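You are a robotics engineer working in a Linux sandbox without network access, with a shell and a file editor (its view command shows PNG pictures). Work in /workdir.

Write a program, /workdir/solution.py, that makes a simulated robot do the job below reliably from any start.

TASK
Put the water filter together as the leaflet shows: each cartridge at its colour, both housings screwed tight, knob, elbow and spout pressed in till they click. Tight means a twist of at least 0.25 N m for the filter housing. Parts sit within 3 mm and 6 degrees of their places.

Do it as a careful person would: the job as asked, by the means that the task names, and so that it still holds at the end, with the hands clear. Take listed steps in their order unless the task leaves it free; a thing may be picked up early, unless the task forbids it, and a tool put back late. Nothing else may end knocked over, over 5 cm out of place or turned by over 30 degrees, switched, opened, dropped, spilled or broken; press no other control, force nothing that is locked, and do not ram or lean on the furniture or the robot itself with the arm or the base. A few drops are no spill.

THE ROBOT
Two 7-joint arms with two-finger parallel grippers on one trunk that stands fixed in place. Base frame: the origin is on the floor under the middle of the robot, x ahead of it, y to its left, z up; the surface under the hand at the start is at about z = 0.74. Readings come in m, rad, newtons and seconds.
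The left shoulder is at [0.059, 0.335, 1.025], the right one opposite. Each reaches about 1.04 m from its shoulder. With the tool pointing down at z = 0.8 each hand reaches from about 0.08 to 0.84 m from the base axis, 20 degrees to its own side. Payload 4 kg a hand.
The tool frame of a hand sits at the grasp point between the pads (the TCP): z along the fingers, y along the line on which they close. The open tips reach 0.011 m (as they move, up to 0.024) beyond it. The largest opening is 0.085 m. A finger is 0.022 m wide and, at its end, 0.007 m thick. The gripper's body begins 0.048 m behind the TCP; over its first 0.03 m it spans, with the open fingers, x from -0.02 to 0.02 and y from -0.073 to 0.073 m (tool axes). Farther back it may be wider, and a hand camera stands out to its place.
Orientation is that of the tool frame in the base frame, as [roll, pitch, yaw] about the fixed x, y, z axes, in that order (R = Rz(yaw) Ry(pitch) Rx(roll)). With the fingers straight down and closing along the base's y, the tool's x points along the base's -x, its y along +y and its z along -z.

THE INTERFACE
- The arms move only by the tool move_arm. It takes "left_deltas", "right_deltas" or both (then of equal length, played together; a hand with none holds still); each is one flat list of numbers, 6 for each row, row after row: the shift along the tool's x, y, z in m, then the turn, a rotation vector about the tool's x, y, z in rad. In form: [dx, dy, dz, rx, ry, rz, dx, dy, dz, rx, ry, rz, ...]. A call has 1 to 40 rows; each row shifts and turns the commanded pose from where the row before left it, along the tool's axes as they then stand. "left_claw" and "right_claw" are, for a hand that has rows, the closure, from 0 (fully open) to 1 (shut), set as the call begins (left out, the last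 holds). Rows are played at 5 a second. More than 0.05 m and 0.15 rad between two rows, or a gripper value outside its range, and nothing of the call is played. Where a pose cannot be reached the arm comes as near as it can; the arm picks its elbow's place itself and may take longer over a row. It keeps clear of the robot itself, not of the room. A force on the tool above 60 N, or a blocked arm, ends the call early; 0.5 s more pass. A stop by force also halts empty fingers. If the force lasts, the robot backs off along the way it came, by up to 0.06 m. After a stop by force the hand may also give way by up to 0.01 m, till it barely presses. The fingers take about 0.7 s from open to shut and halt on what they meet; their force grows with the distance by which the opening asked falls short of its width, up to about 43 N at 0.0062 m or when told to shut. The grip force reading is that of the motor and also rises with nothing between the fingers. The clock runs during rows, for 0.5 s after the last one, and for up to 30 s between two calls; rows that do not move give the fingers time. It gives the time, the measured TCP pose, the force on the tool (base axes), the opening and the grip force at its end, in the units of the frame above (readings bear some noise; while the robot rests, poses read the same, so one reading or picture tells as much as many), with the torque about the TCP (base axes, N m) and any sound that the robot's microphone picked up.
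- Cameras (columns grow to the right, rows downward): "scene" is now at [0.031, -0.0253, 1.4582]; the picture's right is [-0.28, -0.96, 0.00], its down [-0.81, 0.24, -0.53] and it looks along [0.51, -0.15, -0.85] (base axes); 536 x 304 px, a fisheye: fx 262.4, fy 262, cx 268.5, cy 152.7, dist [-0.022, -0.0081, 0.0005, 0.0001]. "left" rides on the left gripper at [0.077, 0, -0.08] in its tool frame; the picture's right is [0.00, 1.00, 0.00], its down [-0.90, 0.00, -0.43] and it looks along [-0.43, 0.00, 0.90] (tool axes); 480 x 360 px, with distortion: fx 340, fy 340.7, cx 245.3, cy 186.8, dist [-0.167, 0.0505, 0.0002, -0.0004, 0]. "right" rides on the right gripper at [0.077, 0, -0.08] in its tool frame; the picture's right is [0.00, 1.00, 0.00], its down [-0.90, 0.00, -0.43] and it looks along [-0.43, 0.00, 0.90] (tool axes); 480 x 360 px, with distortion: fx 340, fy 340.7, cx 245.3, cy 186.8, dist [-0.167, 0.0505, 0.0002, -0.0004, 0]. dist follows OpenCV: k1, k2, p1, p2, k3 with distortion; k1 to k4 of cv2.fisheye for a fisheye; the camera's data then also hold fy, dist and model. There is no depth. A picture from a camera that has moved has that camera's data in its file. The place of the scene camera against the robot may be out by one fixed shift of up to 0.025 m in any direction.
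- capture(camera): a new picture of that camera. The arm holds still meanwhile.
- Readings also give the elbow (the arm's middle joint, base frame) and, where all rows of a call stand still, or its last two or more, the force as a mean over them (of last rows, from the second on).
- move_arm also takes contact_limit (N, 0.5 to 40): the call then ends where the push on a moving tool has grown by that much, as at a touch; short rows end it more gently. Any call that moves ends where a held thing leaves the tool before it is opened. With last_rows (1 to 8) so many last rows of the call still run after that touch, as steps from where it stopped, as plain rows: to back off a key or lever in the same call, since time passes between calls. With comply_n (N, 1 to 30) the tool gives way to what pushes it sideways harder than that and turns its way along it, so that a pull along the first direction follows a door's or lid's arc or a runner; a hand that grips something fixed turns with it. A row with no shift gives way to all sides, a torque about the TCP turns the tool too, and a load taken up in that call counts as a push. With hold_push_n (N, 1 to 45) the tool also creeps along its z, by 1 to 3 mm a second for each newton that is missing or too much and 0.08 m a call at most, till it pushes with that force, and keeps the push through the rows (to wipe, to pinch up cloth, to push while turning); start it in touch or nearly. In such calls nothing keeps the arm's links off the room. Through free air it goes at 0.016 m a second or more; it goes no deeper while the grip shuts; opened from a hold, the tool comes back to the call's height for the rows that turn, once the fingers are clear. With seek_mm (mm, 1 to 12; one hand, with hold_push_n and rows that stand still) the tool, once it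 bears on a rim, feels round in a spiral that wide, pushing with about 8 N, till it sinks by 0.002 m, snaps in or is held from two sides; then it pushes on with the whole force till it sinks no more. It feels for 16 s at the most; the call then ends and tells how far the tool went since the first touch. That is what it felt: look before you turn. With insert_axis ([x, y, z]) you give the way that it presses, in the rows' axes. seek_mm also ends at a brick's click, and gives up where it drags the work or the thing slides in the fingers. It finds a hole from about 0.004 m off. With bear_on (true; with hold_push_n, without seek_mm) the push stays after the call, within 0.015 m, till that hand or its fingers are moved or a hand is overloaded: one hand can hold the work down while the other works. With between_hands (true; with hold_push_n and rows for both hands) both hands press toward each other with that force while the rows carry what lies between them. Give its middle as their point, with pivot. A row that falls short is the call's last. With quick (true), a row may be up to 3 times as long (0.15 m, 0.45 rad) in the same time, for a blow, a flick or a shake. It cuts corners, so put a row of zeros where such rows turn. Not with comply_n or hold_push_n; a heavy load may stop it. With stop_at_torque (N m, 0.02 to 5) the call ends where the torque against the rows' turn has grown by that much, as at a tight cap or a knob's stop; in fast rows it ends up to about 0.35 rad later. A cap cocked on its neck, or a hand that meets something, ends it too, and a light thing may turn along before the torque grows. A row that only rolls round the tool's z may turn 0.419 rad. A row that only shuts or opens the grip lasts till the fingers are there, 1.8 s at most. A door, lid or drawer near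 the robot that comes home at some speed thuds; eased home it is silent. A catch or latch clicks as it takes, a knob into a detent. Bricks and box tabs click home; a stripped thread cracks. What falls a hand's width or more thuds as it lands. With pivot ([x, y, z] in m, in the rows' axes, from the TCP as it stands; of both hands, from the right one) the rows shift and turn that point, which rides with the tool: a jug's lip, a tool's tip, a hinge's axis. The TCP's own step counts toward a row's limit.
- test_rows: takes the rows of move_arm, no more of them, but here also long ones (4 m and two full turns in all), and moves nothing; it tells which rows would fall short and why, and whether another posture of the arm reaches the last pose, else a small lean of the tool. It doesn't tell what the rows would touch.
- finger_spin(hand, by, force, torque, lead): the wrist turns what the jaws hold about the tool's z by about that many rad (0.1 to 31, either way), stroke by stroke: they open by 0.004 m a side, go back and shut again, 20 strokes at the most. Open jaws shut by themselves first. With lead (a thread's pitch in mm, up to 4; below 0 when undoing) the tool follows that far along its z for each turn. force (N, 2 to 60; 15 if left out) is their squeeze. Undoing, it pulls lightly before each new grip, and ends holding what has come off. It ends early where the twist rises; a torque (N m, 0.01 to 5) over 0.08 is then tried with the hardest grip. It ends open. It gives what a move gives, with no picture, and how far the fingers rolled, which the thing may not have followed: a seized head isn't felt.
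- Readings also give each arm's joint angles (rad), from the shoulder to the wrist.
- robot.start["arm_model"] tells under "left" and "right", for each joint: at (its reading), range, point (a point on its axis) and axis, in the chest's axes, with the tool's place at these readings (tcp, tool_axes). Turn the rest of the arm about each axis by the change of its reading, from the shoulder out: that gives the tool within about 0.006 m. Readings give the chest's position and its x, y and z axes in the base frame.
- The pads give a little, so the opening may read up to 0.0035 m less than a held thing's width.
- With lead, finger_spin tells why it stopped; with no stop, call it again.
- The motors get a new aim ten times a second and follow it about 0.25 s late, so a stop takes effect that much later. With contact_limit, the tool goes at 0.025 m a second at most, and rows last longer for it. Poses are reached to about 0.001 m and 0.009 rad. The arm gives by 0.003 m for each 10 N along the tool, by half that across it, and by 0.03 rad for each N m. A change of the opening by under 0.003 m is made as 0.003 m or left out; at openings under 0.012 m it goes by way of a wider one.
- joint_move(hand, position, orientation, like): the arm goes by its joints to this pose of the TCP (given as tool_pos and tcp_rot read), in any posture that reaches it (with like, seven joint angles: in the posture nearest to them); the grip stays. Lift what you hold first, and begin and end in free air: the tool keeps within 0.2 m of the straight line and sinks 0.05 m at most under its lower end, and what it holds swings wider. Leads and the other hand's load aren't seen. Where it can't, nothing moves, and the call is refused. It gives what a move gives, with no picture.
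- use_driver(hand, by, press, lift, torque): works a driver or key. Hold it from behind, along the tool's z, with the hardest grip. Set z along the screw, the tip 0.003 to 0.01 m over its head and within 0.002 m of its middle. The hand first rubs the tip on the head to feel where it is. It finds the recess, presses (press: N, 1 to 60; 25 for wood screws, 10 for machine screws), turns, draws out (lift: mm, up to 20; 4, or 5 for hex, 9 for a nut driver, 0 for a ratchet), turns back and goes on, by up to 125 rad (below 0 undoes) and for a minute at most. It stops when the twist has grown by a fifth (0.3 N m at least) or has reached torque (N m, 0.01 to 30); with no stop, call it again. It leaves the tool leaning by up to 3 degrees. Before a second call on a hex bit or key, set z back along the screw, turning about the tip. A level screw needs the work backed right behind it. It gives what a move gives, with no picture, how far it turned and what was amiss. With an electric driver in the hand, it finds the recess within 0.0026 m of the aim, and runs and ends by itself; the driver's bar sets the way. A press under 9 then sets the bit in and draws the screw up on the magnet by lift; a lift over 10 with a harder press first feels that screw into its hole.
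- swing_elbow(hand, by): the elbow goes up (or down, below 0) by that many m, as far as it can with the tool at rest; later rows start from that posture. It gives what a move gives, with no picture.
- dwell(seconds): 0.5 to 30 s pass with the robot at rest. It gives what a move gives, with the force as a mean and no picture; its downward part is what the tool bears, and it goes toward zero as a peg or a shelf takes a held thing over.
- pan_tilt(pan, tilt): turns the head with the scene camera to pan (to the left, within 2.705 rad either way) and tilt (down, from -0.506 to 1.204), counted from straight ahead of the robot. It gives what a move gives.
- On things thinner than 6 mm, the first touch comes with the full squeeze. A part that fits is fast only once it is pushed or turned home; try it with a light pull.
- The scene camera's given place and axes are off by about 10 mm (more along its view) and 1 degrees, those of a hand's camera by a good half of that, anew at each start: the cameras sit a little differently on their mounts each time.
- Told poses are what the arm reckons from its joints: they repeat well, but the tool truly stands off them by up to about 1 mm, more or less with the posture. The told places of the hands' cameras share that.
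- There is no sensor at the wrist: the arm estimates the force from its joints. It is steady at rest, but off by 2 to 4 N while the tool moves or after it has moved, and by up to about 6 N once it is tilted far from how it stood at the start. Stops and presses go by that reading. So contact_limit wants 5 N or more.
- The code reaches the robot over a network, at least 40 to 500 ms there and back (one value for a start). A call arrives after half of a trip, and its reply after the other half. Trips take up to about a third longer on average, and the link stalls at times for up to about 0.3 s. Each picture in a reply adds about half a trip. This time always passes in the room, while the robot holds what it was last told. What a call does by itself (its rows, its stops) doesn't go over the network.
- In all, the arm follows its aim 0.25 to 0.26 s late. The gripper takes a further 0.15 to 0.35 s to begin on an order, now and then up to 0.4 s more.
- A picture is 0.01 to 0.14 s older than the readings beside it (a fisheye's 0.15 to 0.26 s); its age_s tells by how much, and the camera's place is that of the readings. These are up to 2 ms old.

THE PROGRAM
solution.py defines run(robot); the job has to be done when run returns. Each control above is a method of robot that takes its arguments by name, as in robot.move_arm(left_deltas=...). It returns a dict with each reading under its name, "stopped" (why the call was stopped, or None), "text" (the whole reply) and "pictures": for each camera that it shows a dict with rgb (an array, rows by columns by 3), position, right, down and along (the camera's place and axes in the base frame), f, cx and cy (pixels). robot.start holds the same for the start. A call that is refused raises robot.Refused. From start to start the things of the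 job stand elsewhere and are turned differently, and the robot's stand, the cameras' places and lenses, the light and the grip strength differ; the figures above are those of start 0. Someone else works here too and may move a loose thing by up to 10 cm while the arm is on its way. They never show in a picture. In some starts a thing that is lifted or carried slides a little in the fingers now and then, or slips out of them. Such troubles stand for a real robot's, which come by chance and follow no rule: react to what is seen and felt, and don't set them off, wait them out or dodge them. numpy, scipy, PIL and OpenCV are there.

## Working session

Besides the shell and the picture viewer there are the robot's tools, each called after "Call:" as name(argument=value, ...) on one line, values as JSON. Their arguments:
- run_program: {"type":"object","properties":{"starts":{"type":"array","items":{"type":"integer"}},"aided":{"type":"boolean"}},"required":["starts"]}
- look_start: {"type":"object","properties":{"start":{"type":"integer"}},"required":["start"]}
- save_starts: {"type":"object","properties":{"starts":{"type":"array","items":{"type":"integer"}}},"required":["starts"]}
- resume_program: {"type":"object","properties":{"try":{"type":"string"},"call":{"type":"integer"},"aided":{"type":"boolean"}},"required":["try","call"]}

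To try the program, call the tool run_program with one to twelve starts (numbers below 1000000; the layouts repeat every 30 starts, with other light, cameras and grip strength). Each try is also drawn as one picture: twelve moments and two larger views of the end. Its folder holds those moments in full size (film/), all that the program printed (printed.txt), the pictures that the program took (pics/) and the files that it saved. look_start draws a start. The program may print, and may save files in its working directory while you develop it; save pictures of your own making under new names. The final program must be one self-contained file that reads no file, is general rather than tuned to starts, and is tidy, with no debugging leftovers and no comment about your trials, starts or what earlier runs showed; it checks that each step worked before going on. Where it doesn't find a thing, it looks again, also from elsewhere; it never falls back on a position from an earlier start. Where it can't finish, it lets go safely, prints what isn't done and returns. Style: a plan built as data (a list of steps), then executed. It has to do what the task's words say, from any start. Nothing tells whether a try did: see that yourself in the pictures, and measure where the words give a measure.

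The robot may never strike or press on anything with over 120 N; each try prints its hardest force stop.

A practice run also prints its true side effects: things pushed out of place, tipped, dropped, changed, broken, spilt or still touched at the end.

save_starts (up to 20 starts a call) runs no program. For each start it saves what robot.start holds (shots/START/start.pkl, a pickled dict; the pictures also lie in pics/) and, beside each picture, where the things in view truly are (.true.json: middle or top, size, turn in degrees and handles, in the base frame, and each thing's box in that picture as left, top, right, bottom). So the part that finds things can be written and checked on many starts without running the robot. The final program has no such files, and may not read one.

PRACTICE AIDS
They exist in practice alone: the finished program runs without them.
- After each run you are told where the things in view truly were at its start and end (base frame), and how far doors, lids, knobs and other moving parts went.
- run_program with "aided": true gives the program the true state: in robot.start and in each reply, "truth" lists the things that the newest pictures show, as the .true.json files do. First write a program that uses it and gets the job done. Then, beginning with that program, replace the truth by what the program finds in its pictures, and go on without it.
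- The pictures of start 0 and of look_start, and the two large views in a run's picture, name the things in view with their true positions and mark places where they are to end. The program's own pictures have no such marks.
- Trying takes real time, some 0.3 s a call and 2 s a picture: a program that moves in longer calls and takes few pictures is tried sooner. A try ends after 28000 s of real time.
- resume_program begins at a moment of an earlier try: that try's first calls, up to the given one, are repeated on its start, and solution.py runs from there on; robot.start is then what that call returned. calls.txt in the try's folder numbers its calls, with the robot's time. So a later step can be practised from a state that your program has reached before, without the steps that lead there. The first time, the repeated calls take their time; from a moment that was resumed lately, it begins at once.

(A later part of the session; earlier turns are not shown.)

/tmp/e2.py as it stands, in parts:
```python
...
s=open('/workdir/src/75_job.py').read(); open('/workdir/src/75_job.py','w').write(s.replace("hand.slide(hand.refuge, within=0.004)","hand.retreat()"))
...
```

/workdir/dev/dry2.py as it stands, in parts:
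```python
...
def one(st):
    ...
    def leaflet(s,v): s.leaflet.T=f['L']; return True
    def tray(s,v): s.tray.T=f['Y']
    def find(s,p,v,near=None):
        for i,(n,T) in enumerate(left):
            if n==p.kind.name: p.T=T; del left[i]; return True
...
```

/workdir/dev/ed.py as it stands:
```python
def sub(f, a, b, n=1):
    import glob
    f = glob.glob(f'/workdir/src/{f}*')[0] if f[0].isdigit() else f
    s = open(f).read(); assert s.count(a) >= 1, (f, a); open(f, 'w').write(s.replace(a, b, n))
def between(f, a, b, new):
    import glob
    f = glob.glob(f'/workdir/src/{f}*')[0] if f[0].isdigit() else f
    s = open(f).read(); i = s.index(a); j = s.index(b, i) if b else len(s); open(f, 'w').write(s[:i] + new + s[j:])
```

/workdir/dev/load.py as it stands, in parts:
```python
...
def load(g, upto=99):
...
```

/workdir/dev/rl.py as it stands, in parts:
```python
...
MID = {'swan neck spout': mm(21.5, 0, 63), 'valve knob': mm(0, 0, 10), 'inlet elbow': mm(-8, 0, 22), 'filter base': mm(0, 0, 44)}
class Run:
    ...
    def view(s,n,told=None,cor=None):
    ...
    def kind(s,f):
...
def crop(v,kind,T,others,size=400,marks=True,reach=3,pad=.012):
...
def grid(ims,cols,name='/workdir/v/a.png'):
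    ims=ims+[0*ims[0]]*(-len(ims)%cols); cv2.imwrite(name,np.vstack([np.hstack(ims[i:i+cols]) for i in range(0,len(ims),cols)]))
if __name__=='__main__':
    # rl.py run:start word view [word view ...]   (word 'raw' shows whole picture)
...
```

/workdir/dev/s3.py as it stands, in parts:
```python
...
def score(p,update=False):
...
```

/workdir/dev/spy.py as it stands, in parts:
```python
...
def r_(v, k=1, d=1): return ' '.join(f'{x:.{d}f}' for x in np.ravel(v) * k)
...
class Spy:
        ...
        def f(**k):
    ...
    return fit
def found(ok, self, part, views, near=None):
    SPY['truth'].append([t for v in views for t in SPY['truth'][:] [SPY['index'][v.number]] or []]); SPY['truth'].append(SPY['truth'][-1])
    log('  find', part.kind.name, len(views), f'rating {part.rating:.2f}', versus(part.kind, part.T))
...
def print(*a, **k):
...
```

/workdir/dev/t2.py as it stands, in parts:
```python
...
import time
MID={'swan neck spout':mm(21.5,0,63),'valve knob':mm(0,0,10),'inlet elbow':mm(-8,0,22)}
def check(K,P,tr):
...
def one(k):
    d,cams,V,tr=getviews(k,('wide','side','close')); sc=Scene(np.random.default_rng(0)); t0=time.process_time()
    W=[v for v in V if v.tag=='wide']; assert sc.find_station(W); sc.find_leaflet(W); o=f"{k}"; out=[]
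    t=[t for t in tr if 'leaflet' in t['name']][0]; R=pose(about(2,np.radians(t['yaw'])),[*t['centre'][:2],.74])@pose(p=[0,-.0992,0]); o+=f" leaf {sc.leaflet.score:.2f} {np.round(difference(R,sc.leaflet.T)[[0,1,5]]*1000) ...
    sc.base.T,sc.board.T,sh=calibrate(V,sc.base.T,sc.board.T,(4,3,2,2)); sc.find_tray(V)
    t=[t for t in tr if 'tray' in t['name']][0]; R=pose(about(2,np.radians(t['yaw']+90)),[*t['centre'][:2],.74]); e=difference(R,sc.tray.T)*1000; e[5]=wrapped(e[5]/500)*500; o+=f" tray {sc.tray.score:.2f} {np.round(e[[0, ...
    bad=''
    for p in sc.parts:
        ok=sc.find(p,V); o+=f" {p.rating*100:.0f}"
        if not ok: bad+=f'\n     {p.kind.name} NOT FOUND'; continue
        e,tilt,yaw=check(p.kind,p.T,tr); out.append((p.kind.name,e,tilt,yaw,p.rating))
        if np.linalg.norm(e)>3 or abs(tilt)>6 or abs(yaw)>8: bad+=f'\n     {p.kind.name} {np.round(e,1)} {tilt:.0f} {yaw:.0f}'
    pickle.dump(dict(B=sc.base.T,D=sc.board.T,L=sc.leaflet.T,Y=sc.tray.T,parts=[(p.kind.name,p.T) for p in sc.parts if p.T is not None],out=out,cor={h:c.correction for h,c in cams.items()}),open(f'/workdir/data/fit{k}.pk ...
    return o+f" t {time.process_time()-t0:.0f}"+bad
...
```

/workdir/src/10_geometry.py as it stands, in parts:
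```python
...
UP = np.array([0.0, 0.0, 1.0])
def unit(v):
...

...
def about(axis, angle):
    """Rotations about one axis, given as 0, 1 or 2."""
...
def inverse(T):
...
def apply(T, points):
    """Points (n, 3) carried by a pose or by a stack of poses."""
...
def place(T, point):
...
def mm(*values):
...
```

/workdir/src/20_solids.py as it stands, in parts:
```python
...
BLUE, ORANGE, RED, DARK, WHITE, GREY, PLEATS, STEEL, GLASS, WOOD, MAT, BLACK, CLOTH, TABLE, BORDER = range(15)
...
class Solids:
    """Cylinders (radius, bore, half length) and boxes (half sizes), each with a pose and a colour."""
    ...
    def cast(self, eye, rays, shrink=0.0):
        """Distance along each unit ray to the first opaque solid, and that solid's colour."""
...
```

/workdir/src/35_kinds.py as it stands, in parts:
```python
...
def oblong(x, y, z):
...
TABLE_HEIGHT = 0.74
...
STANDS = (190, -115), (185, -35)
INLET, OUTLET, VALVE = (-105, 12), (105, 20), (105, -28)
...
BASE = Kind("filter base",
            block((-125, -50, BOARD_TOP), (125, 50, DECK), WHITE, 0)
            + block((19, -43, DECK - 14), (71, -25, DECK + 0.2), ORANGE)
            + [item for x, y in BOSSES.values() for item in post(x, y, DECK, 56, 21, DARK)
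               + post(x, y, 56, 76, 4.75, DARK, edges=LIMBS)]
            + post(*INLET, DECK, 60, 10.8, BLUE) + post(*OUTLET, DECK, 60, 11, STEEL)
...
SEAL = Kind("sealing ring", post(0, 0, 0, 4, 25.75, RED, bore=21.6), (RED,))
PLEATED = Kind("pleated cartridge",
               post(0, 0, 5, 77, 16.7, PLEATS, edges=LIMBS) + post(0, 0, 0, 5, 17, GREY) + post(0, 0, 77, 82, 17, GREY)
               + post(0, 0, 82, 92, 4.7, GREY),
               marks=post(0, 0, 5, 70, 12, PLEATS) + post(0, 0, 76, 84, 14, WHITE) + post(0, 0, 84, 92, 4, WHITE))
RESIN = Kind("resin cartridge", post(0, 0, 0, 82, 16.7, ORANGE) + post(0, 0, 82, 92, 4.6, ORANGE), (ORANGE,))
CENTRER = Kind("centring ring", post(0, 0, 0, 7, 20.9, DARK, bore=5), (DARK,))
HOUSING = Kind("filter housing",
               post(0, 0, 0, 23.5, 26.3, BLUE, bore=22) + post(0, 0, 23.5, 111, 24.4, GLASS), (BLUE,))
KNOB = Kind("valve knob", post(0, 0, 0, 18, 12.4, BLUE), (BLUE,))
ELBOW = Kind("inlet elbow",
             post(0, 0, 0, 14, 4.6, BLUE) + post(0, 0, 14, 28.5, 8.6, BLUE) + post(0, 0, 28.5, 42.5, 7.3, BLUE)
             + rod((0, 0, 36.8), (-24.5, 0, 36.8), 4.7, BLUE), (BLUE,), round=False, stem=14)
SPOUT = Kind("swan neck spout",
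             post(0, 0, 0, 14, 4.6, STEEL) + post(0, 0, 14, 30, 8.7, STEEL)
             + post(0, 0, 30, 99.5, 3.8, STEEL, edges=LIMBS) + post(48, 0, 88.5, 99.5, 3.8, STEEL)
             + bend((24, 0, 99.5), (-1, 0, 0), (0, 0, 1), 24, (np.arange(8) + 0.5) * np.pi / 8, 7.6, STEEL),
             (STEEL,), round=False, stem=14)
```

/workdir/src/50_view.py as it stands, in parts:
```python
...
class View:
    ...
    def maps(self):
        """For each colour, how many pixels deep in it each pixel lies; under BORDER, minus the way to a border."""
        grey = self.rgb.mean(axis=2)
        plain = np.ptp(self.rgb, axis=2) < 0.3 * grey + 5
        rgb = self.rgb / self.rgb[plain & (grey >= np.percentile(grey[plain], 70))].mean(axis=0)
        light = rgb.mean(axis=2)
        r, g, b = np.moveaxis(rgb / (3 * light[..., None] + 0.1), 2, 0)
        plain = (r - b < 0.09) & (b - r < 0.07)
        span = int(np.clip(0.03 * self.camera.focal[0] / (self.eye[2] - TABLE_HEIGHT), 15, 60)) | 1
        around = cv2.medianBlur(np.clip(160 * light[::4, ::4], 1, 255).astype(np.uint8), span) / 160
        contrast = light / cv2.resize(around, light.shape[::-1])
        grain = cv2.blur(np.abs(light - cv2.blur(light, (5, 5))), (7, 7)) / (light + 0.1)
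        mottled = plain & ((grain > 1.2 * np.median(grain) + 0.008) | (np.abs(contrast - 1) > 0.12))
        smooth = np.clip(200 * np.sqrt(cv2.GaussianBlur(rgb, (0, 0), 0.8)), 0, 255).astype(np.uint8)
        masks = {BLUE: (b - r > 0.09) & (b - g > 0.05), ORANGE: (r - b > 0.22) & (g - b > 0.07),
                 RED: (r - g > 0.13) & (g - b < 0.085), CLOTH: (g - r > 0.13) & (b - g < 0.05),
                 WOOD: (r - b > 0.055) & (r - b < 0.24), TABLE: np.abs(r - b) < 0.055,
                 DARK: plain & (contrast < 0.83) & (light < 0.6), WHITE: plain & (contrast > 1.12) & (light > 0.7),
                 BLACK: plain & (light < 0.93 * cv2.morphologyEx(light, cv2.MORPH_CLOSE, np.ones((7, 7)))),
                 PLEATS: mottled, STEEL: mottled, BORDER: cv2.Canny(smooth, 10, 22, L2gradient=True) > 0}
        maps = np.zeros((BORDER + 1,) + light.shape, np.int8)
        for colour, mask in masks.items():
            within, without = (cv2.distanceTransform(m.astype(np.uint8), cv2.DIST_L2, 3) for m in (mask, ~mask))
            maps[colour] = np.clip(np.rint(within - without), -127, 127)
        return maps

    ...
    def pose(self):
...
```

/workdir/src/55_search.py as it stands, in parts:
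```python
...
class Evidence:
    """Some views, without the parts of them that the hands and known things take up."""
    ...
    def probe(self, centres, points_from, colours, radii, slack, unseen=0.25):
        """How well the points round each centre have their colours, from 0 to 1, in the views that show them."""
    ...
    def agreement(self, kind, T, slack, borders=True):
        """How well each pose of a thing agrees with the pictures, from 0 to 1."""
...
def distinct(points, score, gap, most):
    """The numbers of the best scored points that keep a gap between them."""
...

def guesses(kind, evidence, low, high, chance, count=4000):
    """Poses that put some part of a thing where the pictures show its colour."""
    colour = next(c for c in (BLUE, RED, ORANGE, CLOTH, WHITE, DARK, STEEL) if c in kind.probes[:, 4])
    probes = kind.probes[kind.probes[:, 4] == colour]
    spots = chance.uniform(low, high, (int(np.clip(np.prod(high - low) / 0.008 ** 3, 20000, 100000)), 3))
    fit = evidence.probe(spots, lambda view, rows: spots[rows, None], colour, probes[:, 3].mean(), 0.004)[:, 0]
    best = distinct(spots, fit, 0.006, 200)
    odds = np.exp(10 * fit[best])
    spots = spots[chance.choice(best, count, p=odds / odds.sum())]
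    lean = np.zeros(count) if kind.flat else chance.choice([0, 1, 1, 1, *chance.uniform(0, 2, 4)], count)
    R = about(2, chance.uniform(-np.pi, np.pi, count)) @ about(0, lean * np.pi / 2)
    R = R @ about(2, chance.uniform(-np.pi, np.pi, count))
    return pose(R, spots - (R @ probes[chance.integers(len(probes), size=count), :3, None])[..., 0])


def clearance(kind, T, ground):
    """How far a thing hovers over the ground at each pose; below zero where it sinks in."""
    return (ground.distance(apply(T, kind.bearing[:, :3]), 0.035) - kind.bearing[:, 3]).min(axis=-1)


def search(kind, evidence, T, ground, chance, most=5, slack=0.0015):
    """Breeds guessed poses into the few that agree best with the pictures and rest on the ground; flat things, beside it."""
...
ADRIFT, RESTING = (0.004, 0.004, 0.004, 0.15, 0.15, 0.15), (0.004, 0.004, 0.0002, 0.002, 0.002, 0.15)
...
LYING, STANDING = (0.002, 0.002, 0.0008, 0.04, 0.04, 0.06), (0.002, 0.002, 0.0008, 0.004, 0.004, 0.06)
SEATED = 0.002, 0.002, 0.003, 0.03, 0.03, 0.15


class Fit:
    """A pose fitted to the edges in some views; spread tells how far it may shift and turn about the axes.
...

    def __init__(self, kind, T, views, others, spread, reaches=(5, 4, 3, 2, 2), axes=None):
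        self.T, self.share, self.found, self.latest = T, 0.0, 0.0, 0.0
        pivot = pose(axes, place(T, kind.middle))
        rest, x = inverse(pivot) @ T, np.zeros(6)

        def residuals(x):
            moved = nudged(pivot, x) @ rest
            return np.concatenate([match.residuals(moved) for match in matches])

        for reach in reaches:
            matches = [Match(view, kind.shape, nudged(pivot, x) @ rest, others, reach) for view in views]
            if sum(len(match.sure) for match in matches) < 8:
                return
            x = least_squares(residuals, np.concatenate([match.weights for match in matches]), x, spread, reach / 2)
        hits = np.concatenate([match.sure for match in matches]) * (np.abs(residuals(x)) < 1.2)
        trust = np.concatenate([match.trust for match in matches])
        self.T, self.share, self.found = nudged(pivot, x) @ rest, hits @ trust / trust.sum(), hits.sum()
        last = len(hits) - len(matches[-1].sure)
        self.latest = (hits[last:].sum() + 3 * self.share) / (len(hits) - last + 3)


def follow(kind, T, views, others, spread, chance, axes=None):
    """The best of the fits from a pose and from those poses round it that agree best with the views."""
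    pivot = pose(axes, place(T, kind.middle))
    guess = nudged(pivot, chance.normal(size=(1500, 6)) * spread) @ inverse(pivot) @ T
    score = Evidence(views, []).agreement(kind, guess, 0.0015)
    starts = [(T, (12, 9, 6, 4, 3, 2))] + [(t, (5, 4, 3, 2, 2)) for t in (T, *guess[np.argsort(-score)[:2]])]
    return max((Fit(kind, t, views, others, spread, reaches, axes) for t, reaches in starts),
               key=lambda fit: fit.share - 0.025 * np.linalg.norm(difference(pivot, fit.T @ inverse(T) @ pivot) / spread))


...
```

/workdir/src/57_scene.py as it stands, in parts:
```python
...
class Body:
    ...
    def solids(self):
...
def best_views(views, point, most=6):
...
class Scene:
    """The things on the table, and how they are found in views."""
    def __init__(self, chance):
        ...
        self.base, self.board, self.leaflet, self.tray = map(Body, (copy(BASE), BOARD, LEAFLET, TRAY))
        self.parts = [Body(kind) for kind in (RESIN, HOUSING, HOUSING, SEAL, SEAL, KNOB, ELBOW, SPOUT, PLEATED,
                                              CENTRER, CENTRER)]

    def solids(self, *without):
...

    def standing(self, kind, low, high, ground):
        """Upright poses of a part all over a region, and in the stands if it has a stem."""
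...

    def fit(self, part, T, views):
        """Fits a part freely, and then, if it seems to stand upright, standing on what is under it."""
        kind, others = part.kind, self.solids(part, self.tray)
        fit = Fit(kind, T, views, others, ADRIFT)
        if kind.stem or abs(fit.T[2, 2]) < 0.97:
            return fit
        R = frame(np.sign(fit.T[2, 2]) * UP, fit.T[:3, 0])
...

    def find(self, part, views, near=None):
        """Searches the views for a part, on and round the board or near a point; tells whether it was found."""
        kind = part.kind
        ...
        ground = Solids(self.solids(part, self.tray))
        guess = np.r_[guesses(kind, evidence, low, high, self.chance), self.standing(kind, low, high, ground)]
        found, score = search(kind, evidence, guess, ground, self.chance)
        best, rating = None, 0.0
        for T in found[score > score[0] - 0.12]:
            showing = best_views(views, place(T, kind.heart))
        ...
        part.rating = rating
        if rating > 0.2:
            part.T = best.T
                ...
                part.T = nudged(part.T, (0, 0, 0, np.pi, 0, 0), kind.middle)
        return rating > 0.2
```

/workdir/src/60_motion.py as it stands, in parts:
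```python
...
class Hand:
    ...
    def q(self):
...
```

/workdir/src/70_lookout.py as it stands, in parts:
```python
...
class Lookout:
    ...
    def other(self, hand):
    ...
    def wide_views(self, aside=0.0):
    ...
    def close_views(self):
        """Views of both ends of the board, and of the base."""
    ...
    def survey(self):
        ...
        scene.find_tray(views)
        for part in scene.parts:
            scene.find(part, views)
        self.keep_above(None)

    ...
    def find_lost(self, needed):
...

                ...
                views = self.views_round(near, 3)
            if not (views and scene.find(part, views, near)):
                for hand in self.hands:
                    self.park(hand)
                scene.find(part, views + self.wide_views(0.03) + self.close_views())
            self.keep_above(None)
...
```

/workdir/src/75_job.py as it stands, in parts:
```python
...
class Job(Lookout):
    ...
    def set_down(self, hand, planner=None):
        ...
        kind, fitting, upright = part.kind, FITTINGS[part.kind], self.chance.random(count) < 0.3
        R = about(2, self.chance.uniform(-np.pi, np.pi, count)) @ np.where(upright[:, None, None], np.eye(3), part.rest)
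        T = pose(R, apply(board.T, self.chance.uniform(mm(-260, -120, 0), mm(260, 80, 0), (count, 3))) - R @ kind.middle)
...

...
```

```bash
cd /workdir/dev; export OMP_NUM_THREADS=1 OPENBLAS_NUM_THREADS=1; cat > rf.py <<'E'
"""Re-runs a find of an earlier run: run:start word first last [near]"""
from rl import *
def state(R,last,word,seed=0):
    sc=Scene(np.random.default_rng(seed)); s=R.scene; sc.base.T,sc.board.T,sc.leaflet.T,sc.tray.T=s['B'],s['D'],s['L'],s['Y']
    for p,(n,T) in zip(sc.parts,s['parts']): p.T=T
    fs=[f for f in R.follows if f['kind']==BASE.name and f['views'][-1][0]<=last and f['share']>.5]
    if fs:
        sc.base.T=fs[-1]['out']; sc.base.kind.shape=Solids(fs[-1]['shape']); extra=len(fs[-1]['shape'])-len(BASE.shape.items)
        for K in (SEAL,SEAL,PLEATED,RESIN,CENTRER,CENTRER,HOUSING,HOUSING,KNOB,ELBOW):
            extra-=len(K.shape.items)
            if extra>=0: sc.parts.remove(next(p for p in sc.parts if p.kind is K))
    part=next(p for p in sc.parts if word in p.kind.name); part.T=None
    return sc,part
def truth(V,kind): return [t for v in V for t in v.truth or [] if t['name']==kind.name]
def pose_of(t,kind):
    a=np.radians(t['yaw']); R=about(2,a)@about(1,np.radians(t['tilt'])); return pose(R,t['centre']-R@MID.get(kind.name,kind.middle))
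def case(name,word,a,b,near=False,seed=0):
    R=Run(name); V=[R.view(n) for n in range(a,b+1)]; sc,p=state(R,b,word,seed); t=truth(V,p.kind)[-1]
    sc.find(p,V,np.r_[t['centre'][:2],.77] if near else None)
    return sc,p,V,t
if __name__=='__main__':
    sc,p,V,t=case(sys.argv[1],sys.argv[2],int(sys.argv[3]),int(sys.argv[4]),len(sys.argv)>5)
    print(p.rating,t['centre'],t['tilt'],t['yaw'],None if p.T is None else p.middle)
    T=pose_of(t,p.kind)
    grid([crop(v,p.kind,T if p.T is None else p.T,sc.solids(p),300) for v in best_views(V,np.array(t['centre']))],6 if len(V)>3 else 3)
E
grep -n -B3 " find pleated" ../runs/018_start135/log.txt | grep -E "pic|find" | sed -n '3,12p' | cut -c1-110; python3 rf.py 018:135 pleated 37 55
```

```text
43- 105.2   find swan neck spout 16 rating 0.58 ERR -0.2 1.4 -0.6 tilt 3.8/4 yaw 0.1 true 674 200 817
44: 105.2   find pleated cartridge 16 rating 0.59 ERR -0.2 2.0 0.2 tilt 0.1/0 true 672 -213 798
155- 259.2 # 104 find_lost/views_round/view pic 42 right
156: 259.2   find pleated cartridge 3 rating 0.16 no truth
191- 361.9 # 139 find_lost/close_views/tour/view pic 58 right
193: 365.1   find pleated cartridge 19 rating 0.14 no truth
228- 463.8 # 174 find_lost/close_views/tour/view pic 74 right
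230: 467.0   find pleated cartridge 16 rating 0.13 no truth
265- 567.6 # 209 find_lost/close_views/tour/view pic 90 right
267: 570.7   find pleated cartridge 16 rating 0.32 ERR 6.0 1.0 0.9 tilt 87.7/90 true 633 -160 769
0.18166679189883086 [0.633, -0.16, 0.769] 90 -99.0 None
```

View /workdir/v/a.png

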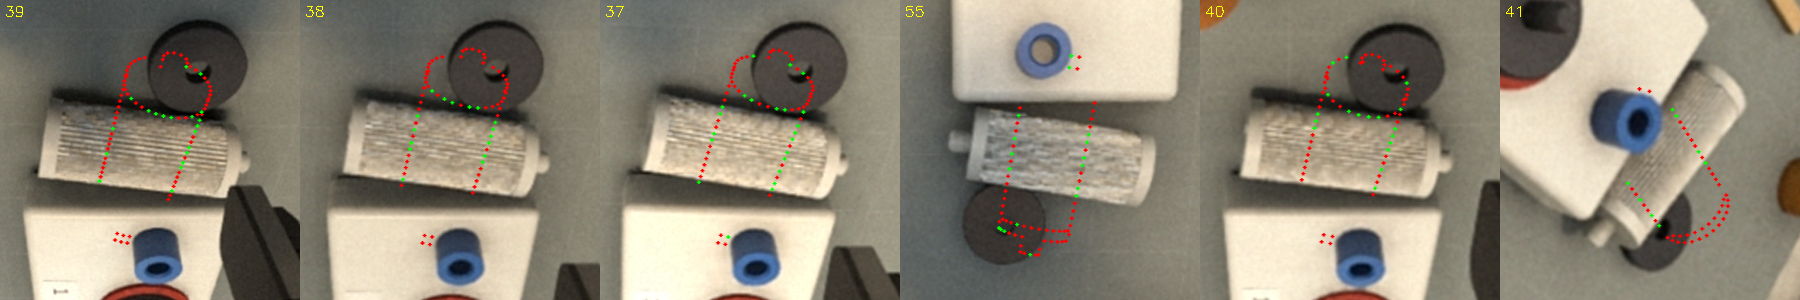

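```bash
cd /workdir/dev; export OMP_NUM_THREADS=1 OPENBLAS_NUM_THREADS=1; cat > /tmp/y.py <<'E'
from rf import *
R=Run('018:135'); ims=[]
for a,b in ((40,42),(43,58)):
    V=[R.view(n) for n in range(a,b+1)]; sc,p=state(R,b,'pleated'); t=truth(V,p.kind)[-1]; K=p.kind
    ev=Evidence(V,sc.base.solids()[1:]+[i for q in sc.parts+[sc.leaflet] if q is not p for i in q.solids()])
    for dy in (90,-90):
        T=pose_of(dict(t,yaw=t['yaw']+dy),K); sh=best_views(V,np.array(t['centre'])); f=sc.fit(p,T,sh); T=f.T[None]
        fits=ev.probe(place(T,K.heart),lambda v,r:apply(T[r],K.probes[:,:3]),K.probes[:,4].astype(int),K.probes[:,3],.002)
        print(a,dy,round(f.share,2),np.round(ev.agreement(K,T,.002),2),np.round(ev.agreement(K,T,.002,False),2),np.round(fits,1),K.probes[:,4],np.round(1000*(place(f.T,K.middle)-t['centre']),1))
    for v in sh[:3]:
        ims.append(crop(v,K,f.T,sc.solids(p),300)); raw=v.raw
        v.raw=np.dstack([(v.maps[c]>0)*255 for c in (PLEATS,WHITE,BORDER)]).astype(np.uint8); v.raw[...,2]=(v.maps[BORDER]>0)*255; ims.append(crop(v,K,f.T,[],300,False))
grid(ims,6)
E
python3 - < /tmp/y.py
```

```text
40 90 0.52 [0.42] [0.42] [[0.7 0.4 0.3 0.3 0.7 0.3 0.3 0.5 0.4 0.2 0.6 0.3]] [6. 4. 6. 4. 4. 4. 6. 6. 6. 4. 4. 4.] [0.2 2.8 0.6]
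40 -90 0.73 [0.4] [0.35] [[0.4 0.4 0.4 0.5 0.4 0.2 0.4 0.3 0.3 0.1 0.4 0.3]] [6. 4. 6. 4. 4. 4. 6. 6. 6. 4. 4. 4.] [0.  2.6 0.4]
43 90 0.41 [0.58] [0.73] [[0.8 0.9 0.7 0.7 0.9 0.5 0.7 0.8 0.7 0.6 0.8 0.8]] [6. 4. 6. 4. 4. 4. 6. 6. 6. 4. 4. 4.] [1.5 1.4 0.4]
43 -90 0.8 [0.61] [0.69] [[0.8 0.7 0.7 0.7 0.5 0.5 0.8 0.7 0.7 0.5 0.8 0.6]] [6. 4. 6. 4. 4. 4. 6. 6. 6. 4. 4. 4.] [-0.   1.7  0.4]
```

View /workdir/v/a.png

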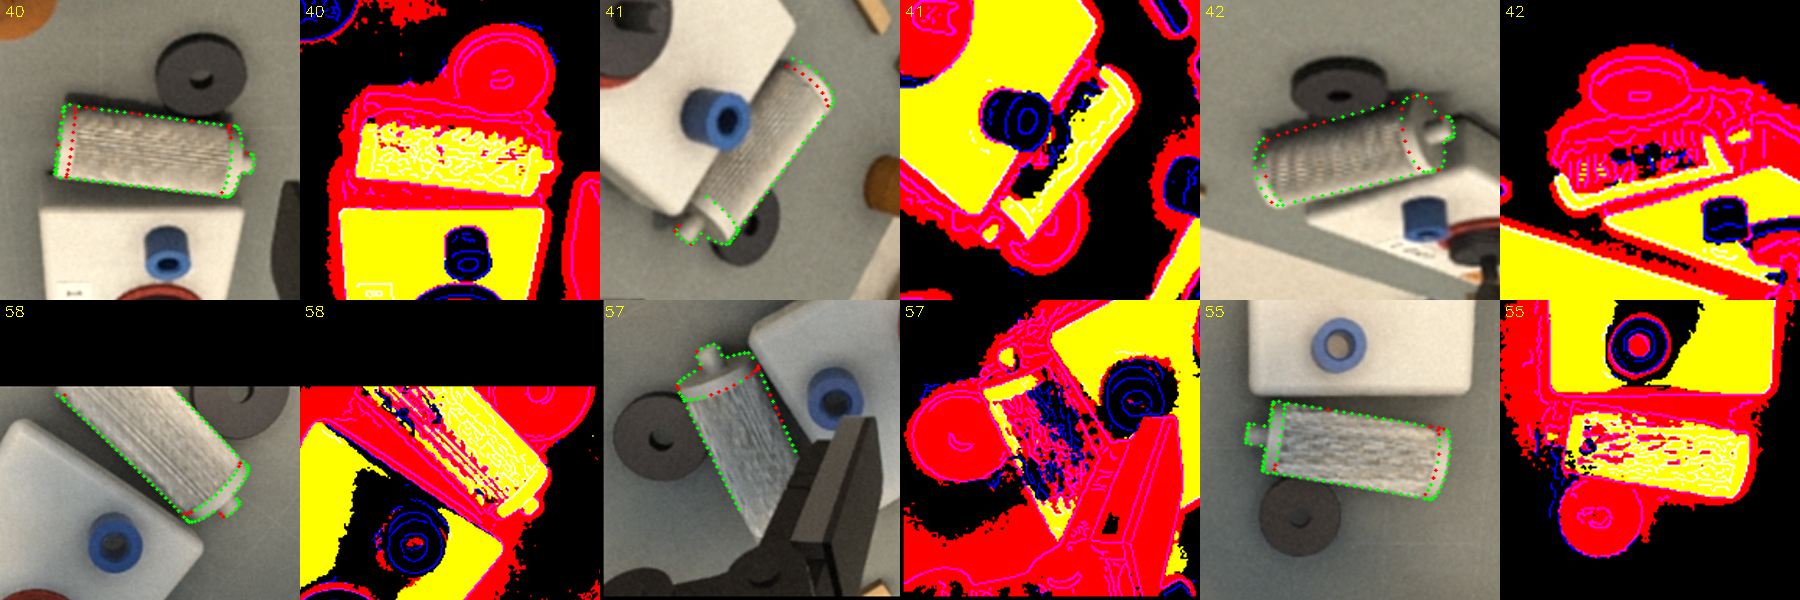

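```bash
cd /workdir/dev; export OMP_NUM_THREADS=1 OPENBLAS_NUM_THREADS=1; cat > /tmp/y.py <<'E'
from rf import *
R=Run('018:134'); ims=[]
for a,b in ((1,16),):
    V=[R.view(n) for n in range(a,b+1)]; sc,p=state(R,b,'knob'); t=truth(V,p.kind)[-1]; K=p.kind
    ev=Evidence(V,sc.base.solids()[1:]+[i for q in sc.parts+[sc.leaflet] if q is not p for i in q.solids()])
    T=pose_of(t,K); sh=best_views(V,np.array(t['centre'])); f=sc.fit(p,T,sh); T=f.T[None]
    fits=ev.probe(place(T,K.heart),lambda v,r:apply(T[r],K.probes[:,:3]),K.probes[:,4].astype(int),K.probes[:,3],.002)
    print(a,round(f.share,2),np.round(ev.agreement(K,T,.002),2),np.round(ev.agreement(K,T,.002,False),2),np.round(fits,1),K.probes[:,3]*1000,np.round(1000*(place(f.T,K.middle)-t['centre']),1))
    for v in sh[:6]:
        ims.append(crop(v,K,f.T,sc.solids(p),300,pad=.03)); raw=v.raw
        v.raw=np.dstack([(v.maps[c]>0)*255 for c in (BLUE,BLUE,BORDER)]).astype(np.uint8); v.raw[...,0]=ev.covered[V.index(v)]*255; ims.append(crop(v,K,f.T,[],300,False,pad=.03))
grid(ims,6)
E
python3 - < /tmp/y.py
```

```text
1 0.93 [0.73] [0.85] [[0.9 0.8 0.8]] [9. 9. 9.] [-1.3  0.  -0.6]
```

View /workdir/v/a.png

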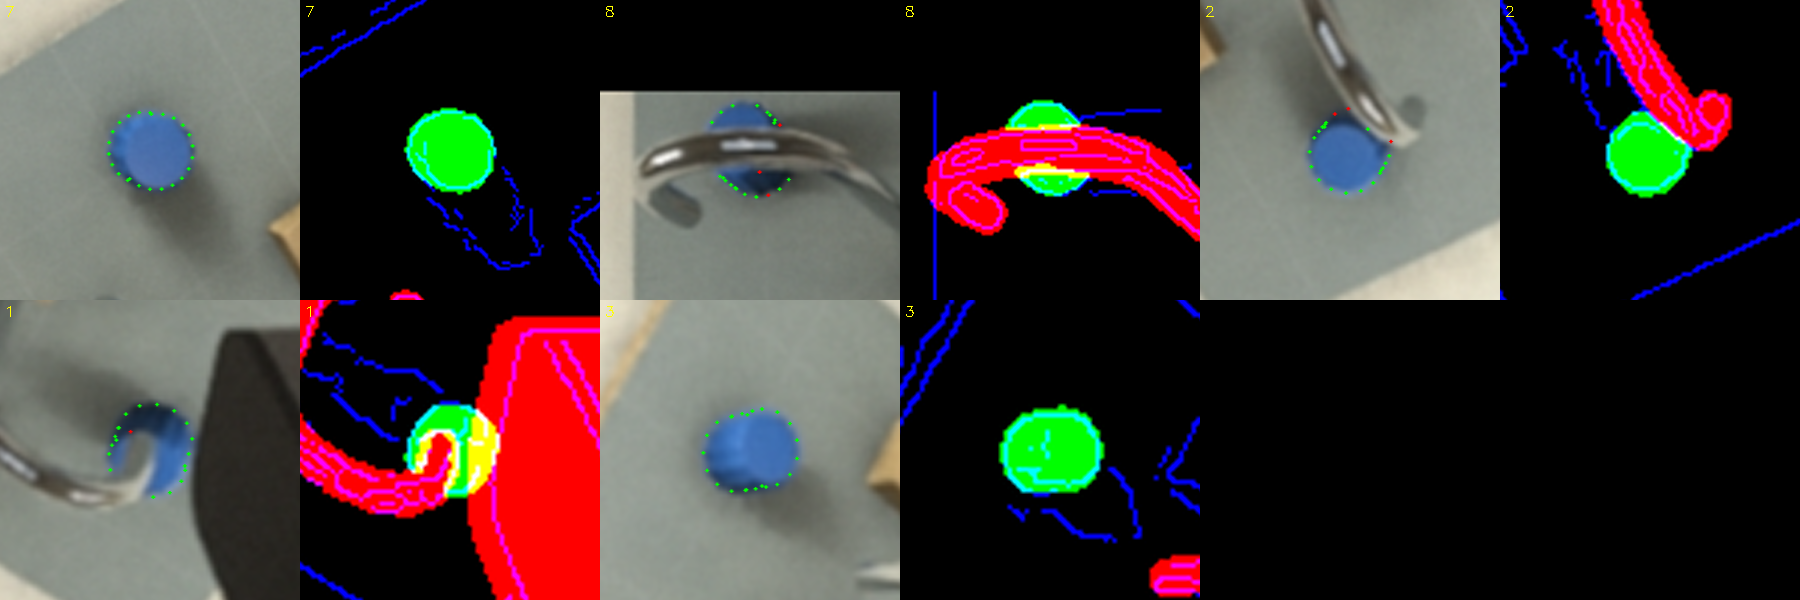

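```bash
cd /workdir/dev; export OMP_NUM_THREADS=1 OPENBLAS_NUM_THREADS=1; cat > /tmp/x.py <<'E'
from ed import *
between('55','def guesses','def clearance','''def guesses(kind, evidence, low, high, chance, count=4000):
    """Poses that put some part of a thing where the pictures show its colour, so many for each of its colours."""
    out = []
    for colour in np.unique(kind.probes[:, 4]).astype(int):
        probes = kind.probes[kind.probes[:, 4] == colour]
        spots = chance.uniform(low, high, (int(np.clip(np.prod(high - low) / 0.008 ** 3, 20000, 100000)), 3))
        fit = evidence.probe(spots, lambda view, rows: spots[rows, None], colour, probes[:, 3].mean(), 0.004)[:, 0]
        best = distinct(spots, fit, 0.006, 200)
        odds = np.exp(10 * fit[best])
        spots = spots[chance.choice(best, count, p=odds / odds.sum())]
        lean = np.zeros(count) if kind.flat else chance.choice([0, 1, 1, 1, *chance.uniform(0, 2, 4)], count)
        R = any_turns(count, chance) @ about(0, lean * np.pi / 2) @ any_turns(count, chance)
        out.append(pose(R, spots - (R @ probes[chance.integers(len(probes), size=count), :3, None])[..., 0]))
    return np.concatenate(out)


''')
sub('55','def guesses','''def any_turns(count, chance):
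    return about(2, chance.uniform(-np.pi, np.pi, count))


def guesses''')
between('57','    def standing','    def fit(','''    def resting(self, kind, low, high, ground):
        """Poses of a part that lies or stands anywhere in a region; one with a stem stands only in a stand or a port."""
        x, y = np.meshgrid(*(np.arange(a, b, 0.006) for a, b in zip(low[:2], high[:2])))
        eye = (low + high) / 2 + 30 * UP
        rays = unit(np.c_[x.ravel(), y.ravel(), np.full(x.size, TABLE_HEIGHT)] - eye)
        spots = eye + rays * ground.cast(eye, rays)[0].clip(0, 31)[:, None]
        R = any_turns(len(spots), self.chance) @ about(0, self.chance.choice([-0.5, 0.5], len(spots)) * np.pi)
        lying = pose(R, spots + kind.shape.size[:, 0].max() * UP - R @ kind.middle)
        if kind.stem:
            spots = np.repeat(np.r_[apply(self.board.T, mm(*((*xy, 14) for xy in STANDS))),
                                    apply(self.base.T, mm((*INLET, 46), (*OUTLET, 46)))], 200, axis=0)
        return np.r_[lying, pose(any_turns(len(spots), self.chance), spots)]

''')
sub('57','self.standing(kind','self.resting(kind')
sub('57','''    def find(self, part, views, near=None):
        """Searches the views for a part, on and round the board or near a point; tells whether it was found."""''','''    def find_all(self, parts, views):
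        """Searches the views for some parts; those that show most clearly come first, and explain what they hide."""
        for least, part in product((0.45, 0.3, 0.2), parts):
            if part.T is None:
                self.find(part, views, least)

    def find(self, part, views, least, near=None):
        """Searches the views for a part, on and round the board or near a point; tells whether it rates at least so well."""''')
sub('57',"found[score > score[0] - 0.12]","found[score > score[0] - 0.2]")
sub('57',"if rating > 0.2:","if rating > least:")
sub('57',"return rating > 0.2","return rating > least")
sub('57',"""(RESIN, HOUSING, HOUSING, SEAL, SEAL, KNOB, ELBOW, SPOUT, PLEATED,
                                              CENTRER, CENTRER)""","""(RESIN, SPOUT, SEAL, SEAL, PLEATED, HOUSING, HOUSING, KNOB, ELBOW,
                                              CENTRER, CENTRER)""")
sub('70','''        for part in scene.parts:
            scene.find(part, views)
''','''        scene.find_all(scene.parts, views)
''')
sub('70',"scene.find(part, views, near))","scene.find(part, views, 0.3, near))")
sub('70',"scene.find(part, views + self.wide_views(0.03) + self.close_views())","scene.find_all([other for other in scene.parts if other.T is None], views + self.wide_views(0.03) + self.close_views())")
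sub('75',"R = about(2, self.chance.uniform(-np.pi, np.pi, count)) @","R = any_turns(count, self.chance) @")
sub('/workdir/dev/t2.py',"""    for p in sc.parts:
        ok=sc.find(p,V); o+=""","""    sc.find_all(sc.parts,V)
    for p in sc.parts:
        ok=p.T is not None; o+=""")
sub('/workdir/dev/t2.py',"mm(21.5,0,63)","mm(21.5,0,66.5)")
sub('/workdir/dev/spy.py',"def found(ok, self, part, views, near=None):","def found(ok, self, part, views, least, near=None):")
sub('/workdir/dev/dry2.py',"def find(s,p,v,near=None):","def find(s,p,v,least,near=None):")
sub('/workdir/dev/rf.py',"sc.find(p,V,np.r_","sc.find(p,V,.2,np.r_")
sub('/workdir/dev/rf.py',"    for p,(n,T) in zip(sc.parts,s['parts']): p.T=T\n","    left=list(s['parts'])\n    for p in sc.parts: p.T=left.pop(next(i for i,(n,T) in enumerate(left) if n==p.kind.name))[1]\n")
E
python3 - < /tmp/x.py; cat > /tmp/y.py <<'E'
from rf import *
import time
for args in (('018:135','pleated',40,42,True),('018:135','pleated',43,58),('018:135','pleated',59,74),('018:135','pleated',91,93,True),('018:134','knob',1,16)):
  for seed in (0,1):
    t0=time.process_time(); sc,p,V,t=case(*args,seed=seed); print(args,round(p.rating,2),None if p.T is None else np.round(1000*(p.middle-t['centre'])),round(time.process_time()-t0))
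for k in range(30):
    d=pickle.load(open(f'/workdir/data/{k}.pkl','rb')); t=[t for s in d['shots'] for t in s['truth'] or [] if 'knob' in t['name']][0]
    if t['tilt']>3: print(k,t)
E
python3 - < /tmp/y.py
```

```text
('018:135', 'pleated', 40, 42, True) 0.16 None 2
('018:135', 'pleated', 40, 42, True) 0.17 None 2
('018:135', 'pleated', 43, 58) 0.2 [ 3.  5. 13.] 5
('018:135', 'pleated', 43, 58) 0.17 None 5
('018:135', 'pleated', 59, 74) 0.11 None 5
('018:135', 'pleated', 59, 74) 0.25 [11. -1.  9.] 5
('018:135', 'pleated', 91, 93, True) 0.17 None 1
('018:135', 'pleated', 91, 93, True) 0.18 None 2
('018:134', 'knob', 1, 16) 0.71 [-1.  0. -1.] 3
('018:134', 'knob', 1, 16) 0.71 [-1.  0. -1.] 3
0 {'name': 'valve knob', 'centre': [0.489, -0.262, 0.756], 'size': [0.026, 0.026, 0.02], 'yaw': -42.0, 'tilt': 36, 'foot_top_z': [0.737, 0.774]}
```

```bash
cd /workdir/dev; export OMP_NUM_THREADS=1 OPENBLAS_NUM_THREADS=1; cat > /tmp/y.py <<'E'
from rf import *
R=Run('018:135')
for a,b,near in ((40,42,1),(43,58,0),(59,74,0)):
  V=[R.view(n) for n in range(a,b+1)]; sc,p=state(R,b,'pleated'); t=truth(V,p.kind)[-1]; K=p.kind; c=np.array(t['centre'])
  corners=apply(sc.board.T,mm(*oblong(450,330,0))) if not near else c+mm((130,)*3,(-130,)*3)
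  low,high=np.r_[corners.min(0)[:2],.74],np.r_[corners.max(0)[:2],.85]; ground=Solids(sc.solids(p,sc.tray))
  for skip in (1,0):
    ev=Evidence(V,sc.base.solids()[skip:]+[i for q in sc.parts+[sc.leaflet] if q is not p for i in q.solids()])
    g=np.r_[guesses(K,ev,low,high,sc.chance),sc.resting(K,low,high,ground)]
    F,s=search(K,ev,g,ground,sc.chance)
    T=sc.fit(p,pose_of(dict(t,yaw=t['yaw']-90),K),best_views(V,c)).T
    print(a,skip,'true',np.round(ev.agreement(K,T[None],.0015),2),np.round(place(inverse(sc.base.T),c)*1000),[(round(x,2),np.round(place(inverse(sc.base.T)@f,K.middle)*1000).tolist(),round(f[2,2],1)) for f,x in zip(F,s)][:4])
E
python3 - < /tmp/y.py | sed 's/np.float[0-9]*//g; s/\.0\b//g'
```

```text
40 1 true [0.38] [-151.    6.   28.] [((0.48), [-68, -3, 74], (-0.2)), ((0.48), [-54, 2, 90], (-0.8)), ((0.45), [-50, -9, 71], (-0.3)), ((0.45), [-151, 7, 43], (-0.2))]
40 0 true [0.37] [-151.    6.   28.] [((0.48), [-119, 153, 37], (-0.9)), ((0.47), [-83, 153, 38], (-0.8)), ((0.47), [-182, -20, 59], (0.8)), ((0.46), [-31, 141, 16], (-0))]
43 1 true [0.59] [-151.    6.   28.] [((0.51), [-153, 14, 51], (-0.9)), ((0.5), [-147, 3, 41], (0.3)), ((0.49), [-102, -20, 60], (0.1)), ((0.48), [-15, -9, 80], (-0.7))]
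43 0 true [0.6] [-151.    6.   28.] [((0.62), [-151, 1, 28], (0)), ((0.61), [-150, 7, 30], (0.1)), ((0.57), [-139, -20, 54], (-0.8)), ((0.56), [-151, 5, 40], (0.3))]
59 1 true [0.55] [-151.    6.   28.] [((0.48), [-93, -15, 60], (0.1)), ((0.48), [-42, -14, 80], (-0.7)), ((0.47), [-121, -15, 59], (0.2)), ((0.45), [-112, -14, 61], (-0))]
59 0 true [0.57] [-151.    6.   28.] [((0.62), [-151, -2, 32], (-0)), ((0.61), [-151, 1, 30], (-0)), ((0.55), [-133, -17, 59], (-0.7)), ((0.54), [-141, -14, 49], (-0.8))]
```

```bash
cd /workdir/dev; export OMP_NUM_THREADS=1 OPENBLAS_NUM_THREADS=1; cat > /tmp/x.py <<'E'
from ed import *
sub('50',"        mottled = plain & ((grain > 1.2 * np.median(grain) + 0.008) | (np.abs(contrast - 1) > 0.12))\n","        grainy = grain > 1.2 * np.median(grain) + 0.008\n")
sub('50',"PLEATS: mottled, STEEL: mottled, BORDER","PLEATS: plain & (grainy | (contrast < 0.88)), STEEL: plain & (grainy | (np.abs(contrast - 1) > 0.12)),\n                 BORDER")
E
python3 - < /tmp/x.py;  python3 - < /tmp/y.py | sed 's/np.float[0-9]*//g; s/\.0\b//g'
```

```text
40 1 true [0.37] [-151.    6.   28.] [((0.44), [-150, 9, 30], (0.1)), ((0.43), [-181, -15, 58], (1)), ((0.43), [-145, 8, 45], (0.4)), ((0.42), [-170, 15, 67], (1))]
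40 0 true [0.36] [-151.    6.   28.] [((0.44), [-182, -9, 61], (0.9)), ((0.42), [-165, 2, 37], (0)), ((0.42), [-185, 18, 56], (0.7)), ((0.41), [-173, 16, 66], (0.9))]
43 1 true [0.53] [-151.    6.   28.] [((0.5), [-150, 3, 33], (0.1)), ((0.48), [-142, -10, 51], (-0.7)), ((0.46), [-141, -2, 41], (0.2)), ((0.46), [-142, 8, 48], (-0.8))]
43 0 true [0.54] [-151.    6.   28.] [((0.57), [-151, -3, 29], (0)), ((0.54), [-127, -14, 58], (-0.6)), ((0.53), [-137, -24, 52], (-0.7)), ((0.52), [-151, 1, 28], (-0))]
59 1 true [0.48] [-151.    6.   28.] [((0.52), [-151, -2, 30], (-0)), ((0.47), [-150, 4, 38], (0.2)), ((0.45), [-139, -21, 55], (-0.7)), ((0.45), [-143, -7, 48], (-0.6))]
59 0 true [0.49] [-151.    6.   28.] [((0.53), [-130, -20, 60], (-0.7)), ((0.52), [-150, 2, 28], (-0)), ((0.52), [-126, -10, 57], (-0.6)), ((0.51), [-151, -0, 30], (0.1))]
```

```bash
cd /workdir/dev; export OMP_NUM_THREADS=1 OPENBLAS_NUM_THREADS=1; cat > /tmp/x.py <<'E'
from ed import *
sub('57',"        fit = Fit(kind, T, views, others, ADRIFT)\n","""        fit = max((Fit(kind, T, views, others, ADRIFT, reaches) for reaches in (NEAR, FAR)), key=lambda fit: fit.share)
""")
sub('55',"SEATED = 0.002, 0.002, 0.003, 0.03, 0.03, 0.15\n","SEATED = 0.002, 0.002, 0.003, 0.03, 0.03, 0.15\nNEAR, FAR = (5, 4, 3, 2, 2), (12, 9, 6, 4, 3, 2)\n")
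sub('55',"reaches=(5, 4, 3, 2, 2), axes","reaches=NEAR, axes")
sub('55',"[(T, (12, 9, 6, 4, 3, 2))] + [(t, (5, 4, 3, 2, 2)) for t","[(T, FAR)] + [(t, NEAR) for t")
E
python3 - < /tmp/x.py; cat > /tmp/z.py <<'E'
from rf import *
import time
for args in (('018:135','pleated',40,42,True),('018:135','pleated',43,58),('018:135','pleated',59,74),('018:135','pleated',91,93,True),('018:135','pleated',94,109)):
  for seed in (0,1):
    t0=time.process_time(); sc,p,V,t=case(*args,seed=seed); print(args,round(p.rating,2),None if p.T is None else np.round(1000*(p.middle-t['centre'])),round(time.process_time()-t0))
E
python3 - < /tmp/z.py
```

```text
('018:135', 'pleated', 40, 42, True) 0.29 [0. 3. 0.] 2
('018:135', 'pleated', 40, 42, True) 0.2 [ 6. -2.  5.] 3
('018:135', 'pleated', 43, 58) 0.45 [0. 2. 0.] 6
('018:135', 'pleated', 43, 58) 0.44 [-0.  2.  1.] 6
('018:135', 'pleated', 59, 74) 0.37 [-0.  2.  1.] 6
('018:135', 'pleated', 59, 74) 0.37 [-0.  2.  1.] 6
('018:135', 'pleated', 91, 93, True) 0.34 [-0.  2.  0.] 3
('018:135', 'pleated', 91, 93, True) 0.33 [-0.  2.  0.] 3
('018:135', 'pleated', 94, 109) 0.46 [0. 2. 0.] 6
('018:135', 'pleated', 94, 109) 0.46 [0. 2. 0.] 6
```

```bash
cd /workdir/dev; export OMP_NUM_THREADS=1 OPENBLAS_NUM_THREADS=1; (python3 t2.py > /tmp/t2.out 2>&1 &) ; sleep 570; sed -e 's/leaf.*\] *\([0-9]\)/\1/' /tmp/t2.out
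```

```text
0 75 58 67 66 45 57 46 71 60 71 58 t 47
1 64 63 68 65 49 62 37 49 56 65 65 t 43
     valve knob [-1.9  0.9  2.5] 79 0
     inlet elbow [-0.4 -0.2 -0.8] 8 -17
2 70 62 69 68 49 57 56 77 54 73 64 t 35
3 67 60 72 71 46 35 34 77 52 72 67 t 49
4 62 64 73 72 41 53 49 74 62 68 67 t 47
5 63 57 71 70 45 51 40 80 66 77 63 t 46
6 60 58 75 72 48 38 38 68 63 73 72 t 52
7 71 59 73 72 48 52 43 79 57 77 71 t 38
8 75 54 75 75 46 51 48 65 66 71 66 t 43
9 79 50 69 67 45 58 46 59 51 73 59 t 40
10 67 58 71 69 50 56 46 74 63 73 66 t 38
11 78 54 66 59 36 47 36 69 60 62 58 t 50
12 60 48 67 67 50 52 50 79 56 72 56 t 39
13 71 55 65 62 52 57 37 72 56 67 67 t 46
14 61 53 73 72 48 57 55 72 65 66 63 t 42
15 53 63 68 62 50 45 44 78 58 71 62 t 53
16 59 66 74 70 56 60 43 78 59 72 67 t 47
17 78 66 72 72 56 58 41 75 62 69 63 t 44
18 67 57 72 67 48 33 33 64 58 72 68 t 58
19 59 55 75 72 52 46 40 80 59 70 67 t 44
20 57 54 73 73 51 51 35 76 64 69 61 t 49
21 70 64 71 70 45 70 61 80 68 65 61 t 43
22 67 60 74 74 51 48 41 76 64 76 70 t 48
23 65 58 72 70 50 46 43 70 69 66 67 t 48
```

```bash
cd /workdir/dev; export OMP_NUM_THREADS=1 OPENBLAS_NUM_THREADS=1; sleep 100; sed -e 's/leaf.*\] *\([0-9]\)/\1/' /tmp/t2.out | tail -8; cat > /tmp/x.py <<'E'
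from ed import *
sub('57',"        if kind.stem or abs(fit.T[2, 2]) < 0.97:\n","        if kind.stem or abs(fit.T[2, 2]) < 0.97 and kind is not KNOB:\n")
E
python3 - < /tmp/x.py; python3 t2.py 0 1 | sed -e 's/leaf.*\] *\([0-9]\)/\1/';  python3 ov.py 1:knob:.04 1:elbow:.05
```

```text
23 65 58 72 70 50 46 43 70 69 66 67 t 48
24 69 60 72 71 47 49 43 76 63 65 60 t 43
     filter housing [-0.7 -0.4 -3.9] 1 0
25 63 57 68 67 36 63 61 73 58 69 65 t 44
26 75 65 75 71 47 56 40 66 62 71 56 t 42
27 69 56 78 78 48 46 39 75 63 75 53 t 45
     centring ring [-0.1 -0.2 -2.2] -10 0
28 82 58 75 72 53 51 43 65 66 69 66 t 44
0 75 58 67 66 45 57 46 71 60 71 58 t 44
1 64 63 68 65 49 62 37 60 56 65 65 t 42
     inlet elbow [-0.4 -0.2 -0.8] 9 -17
```

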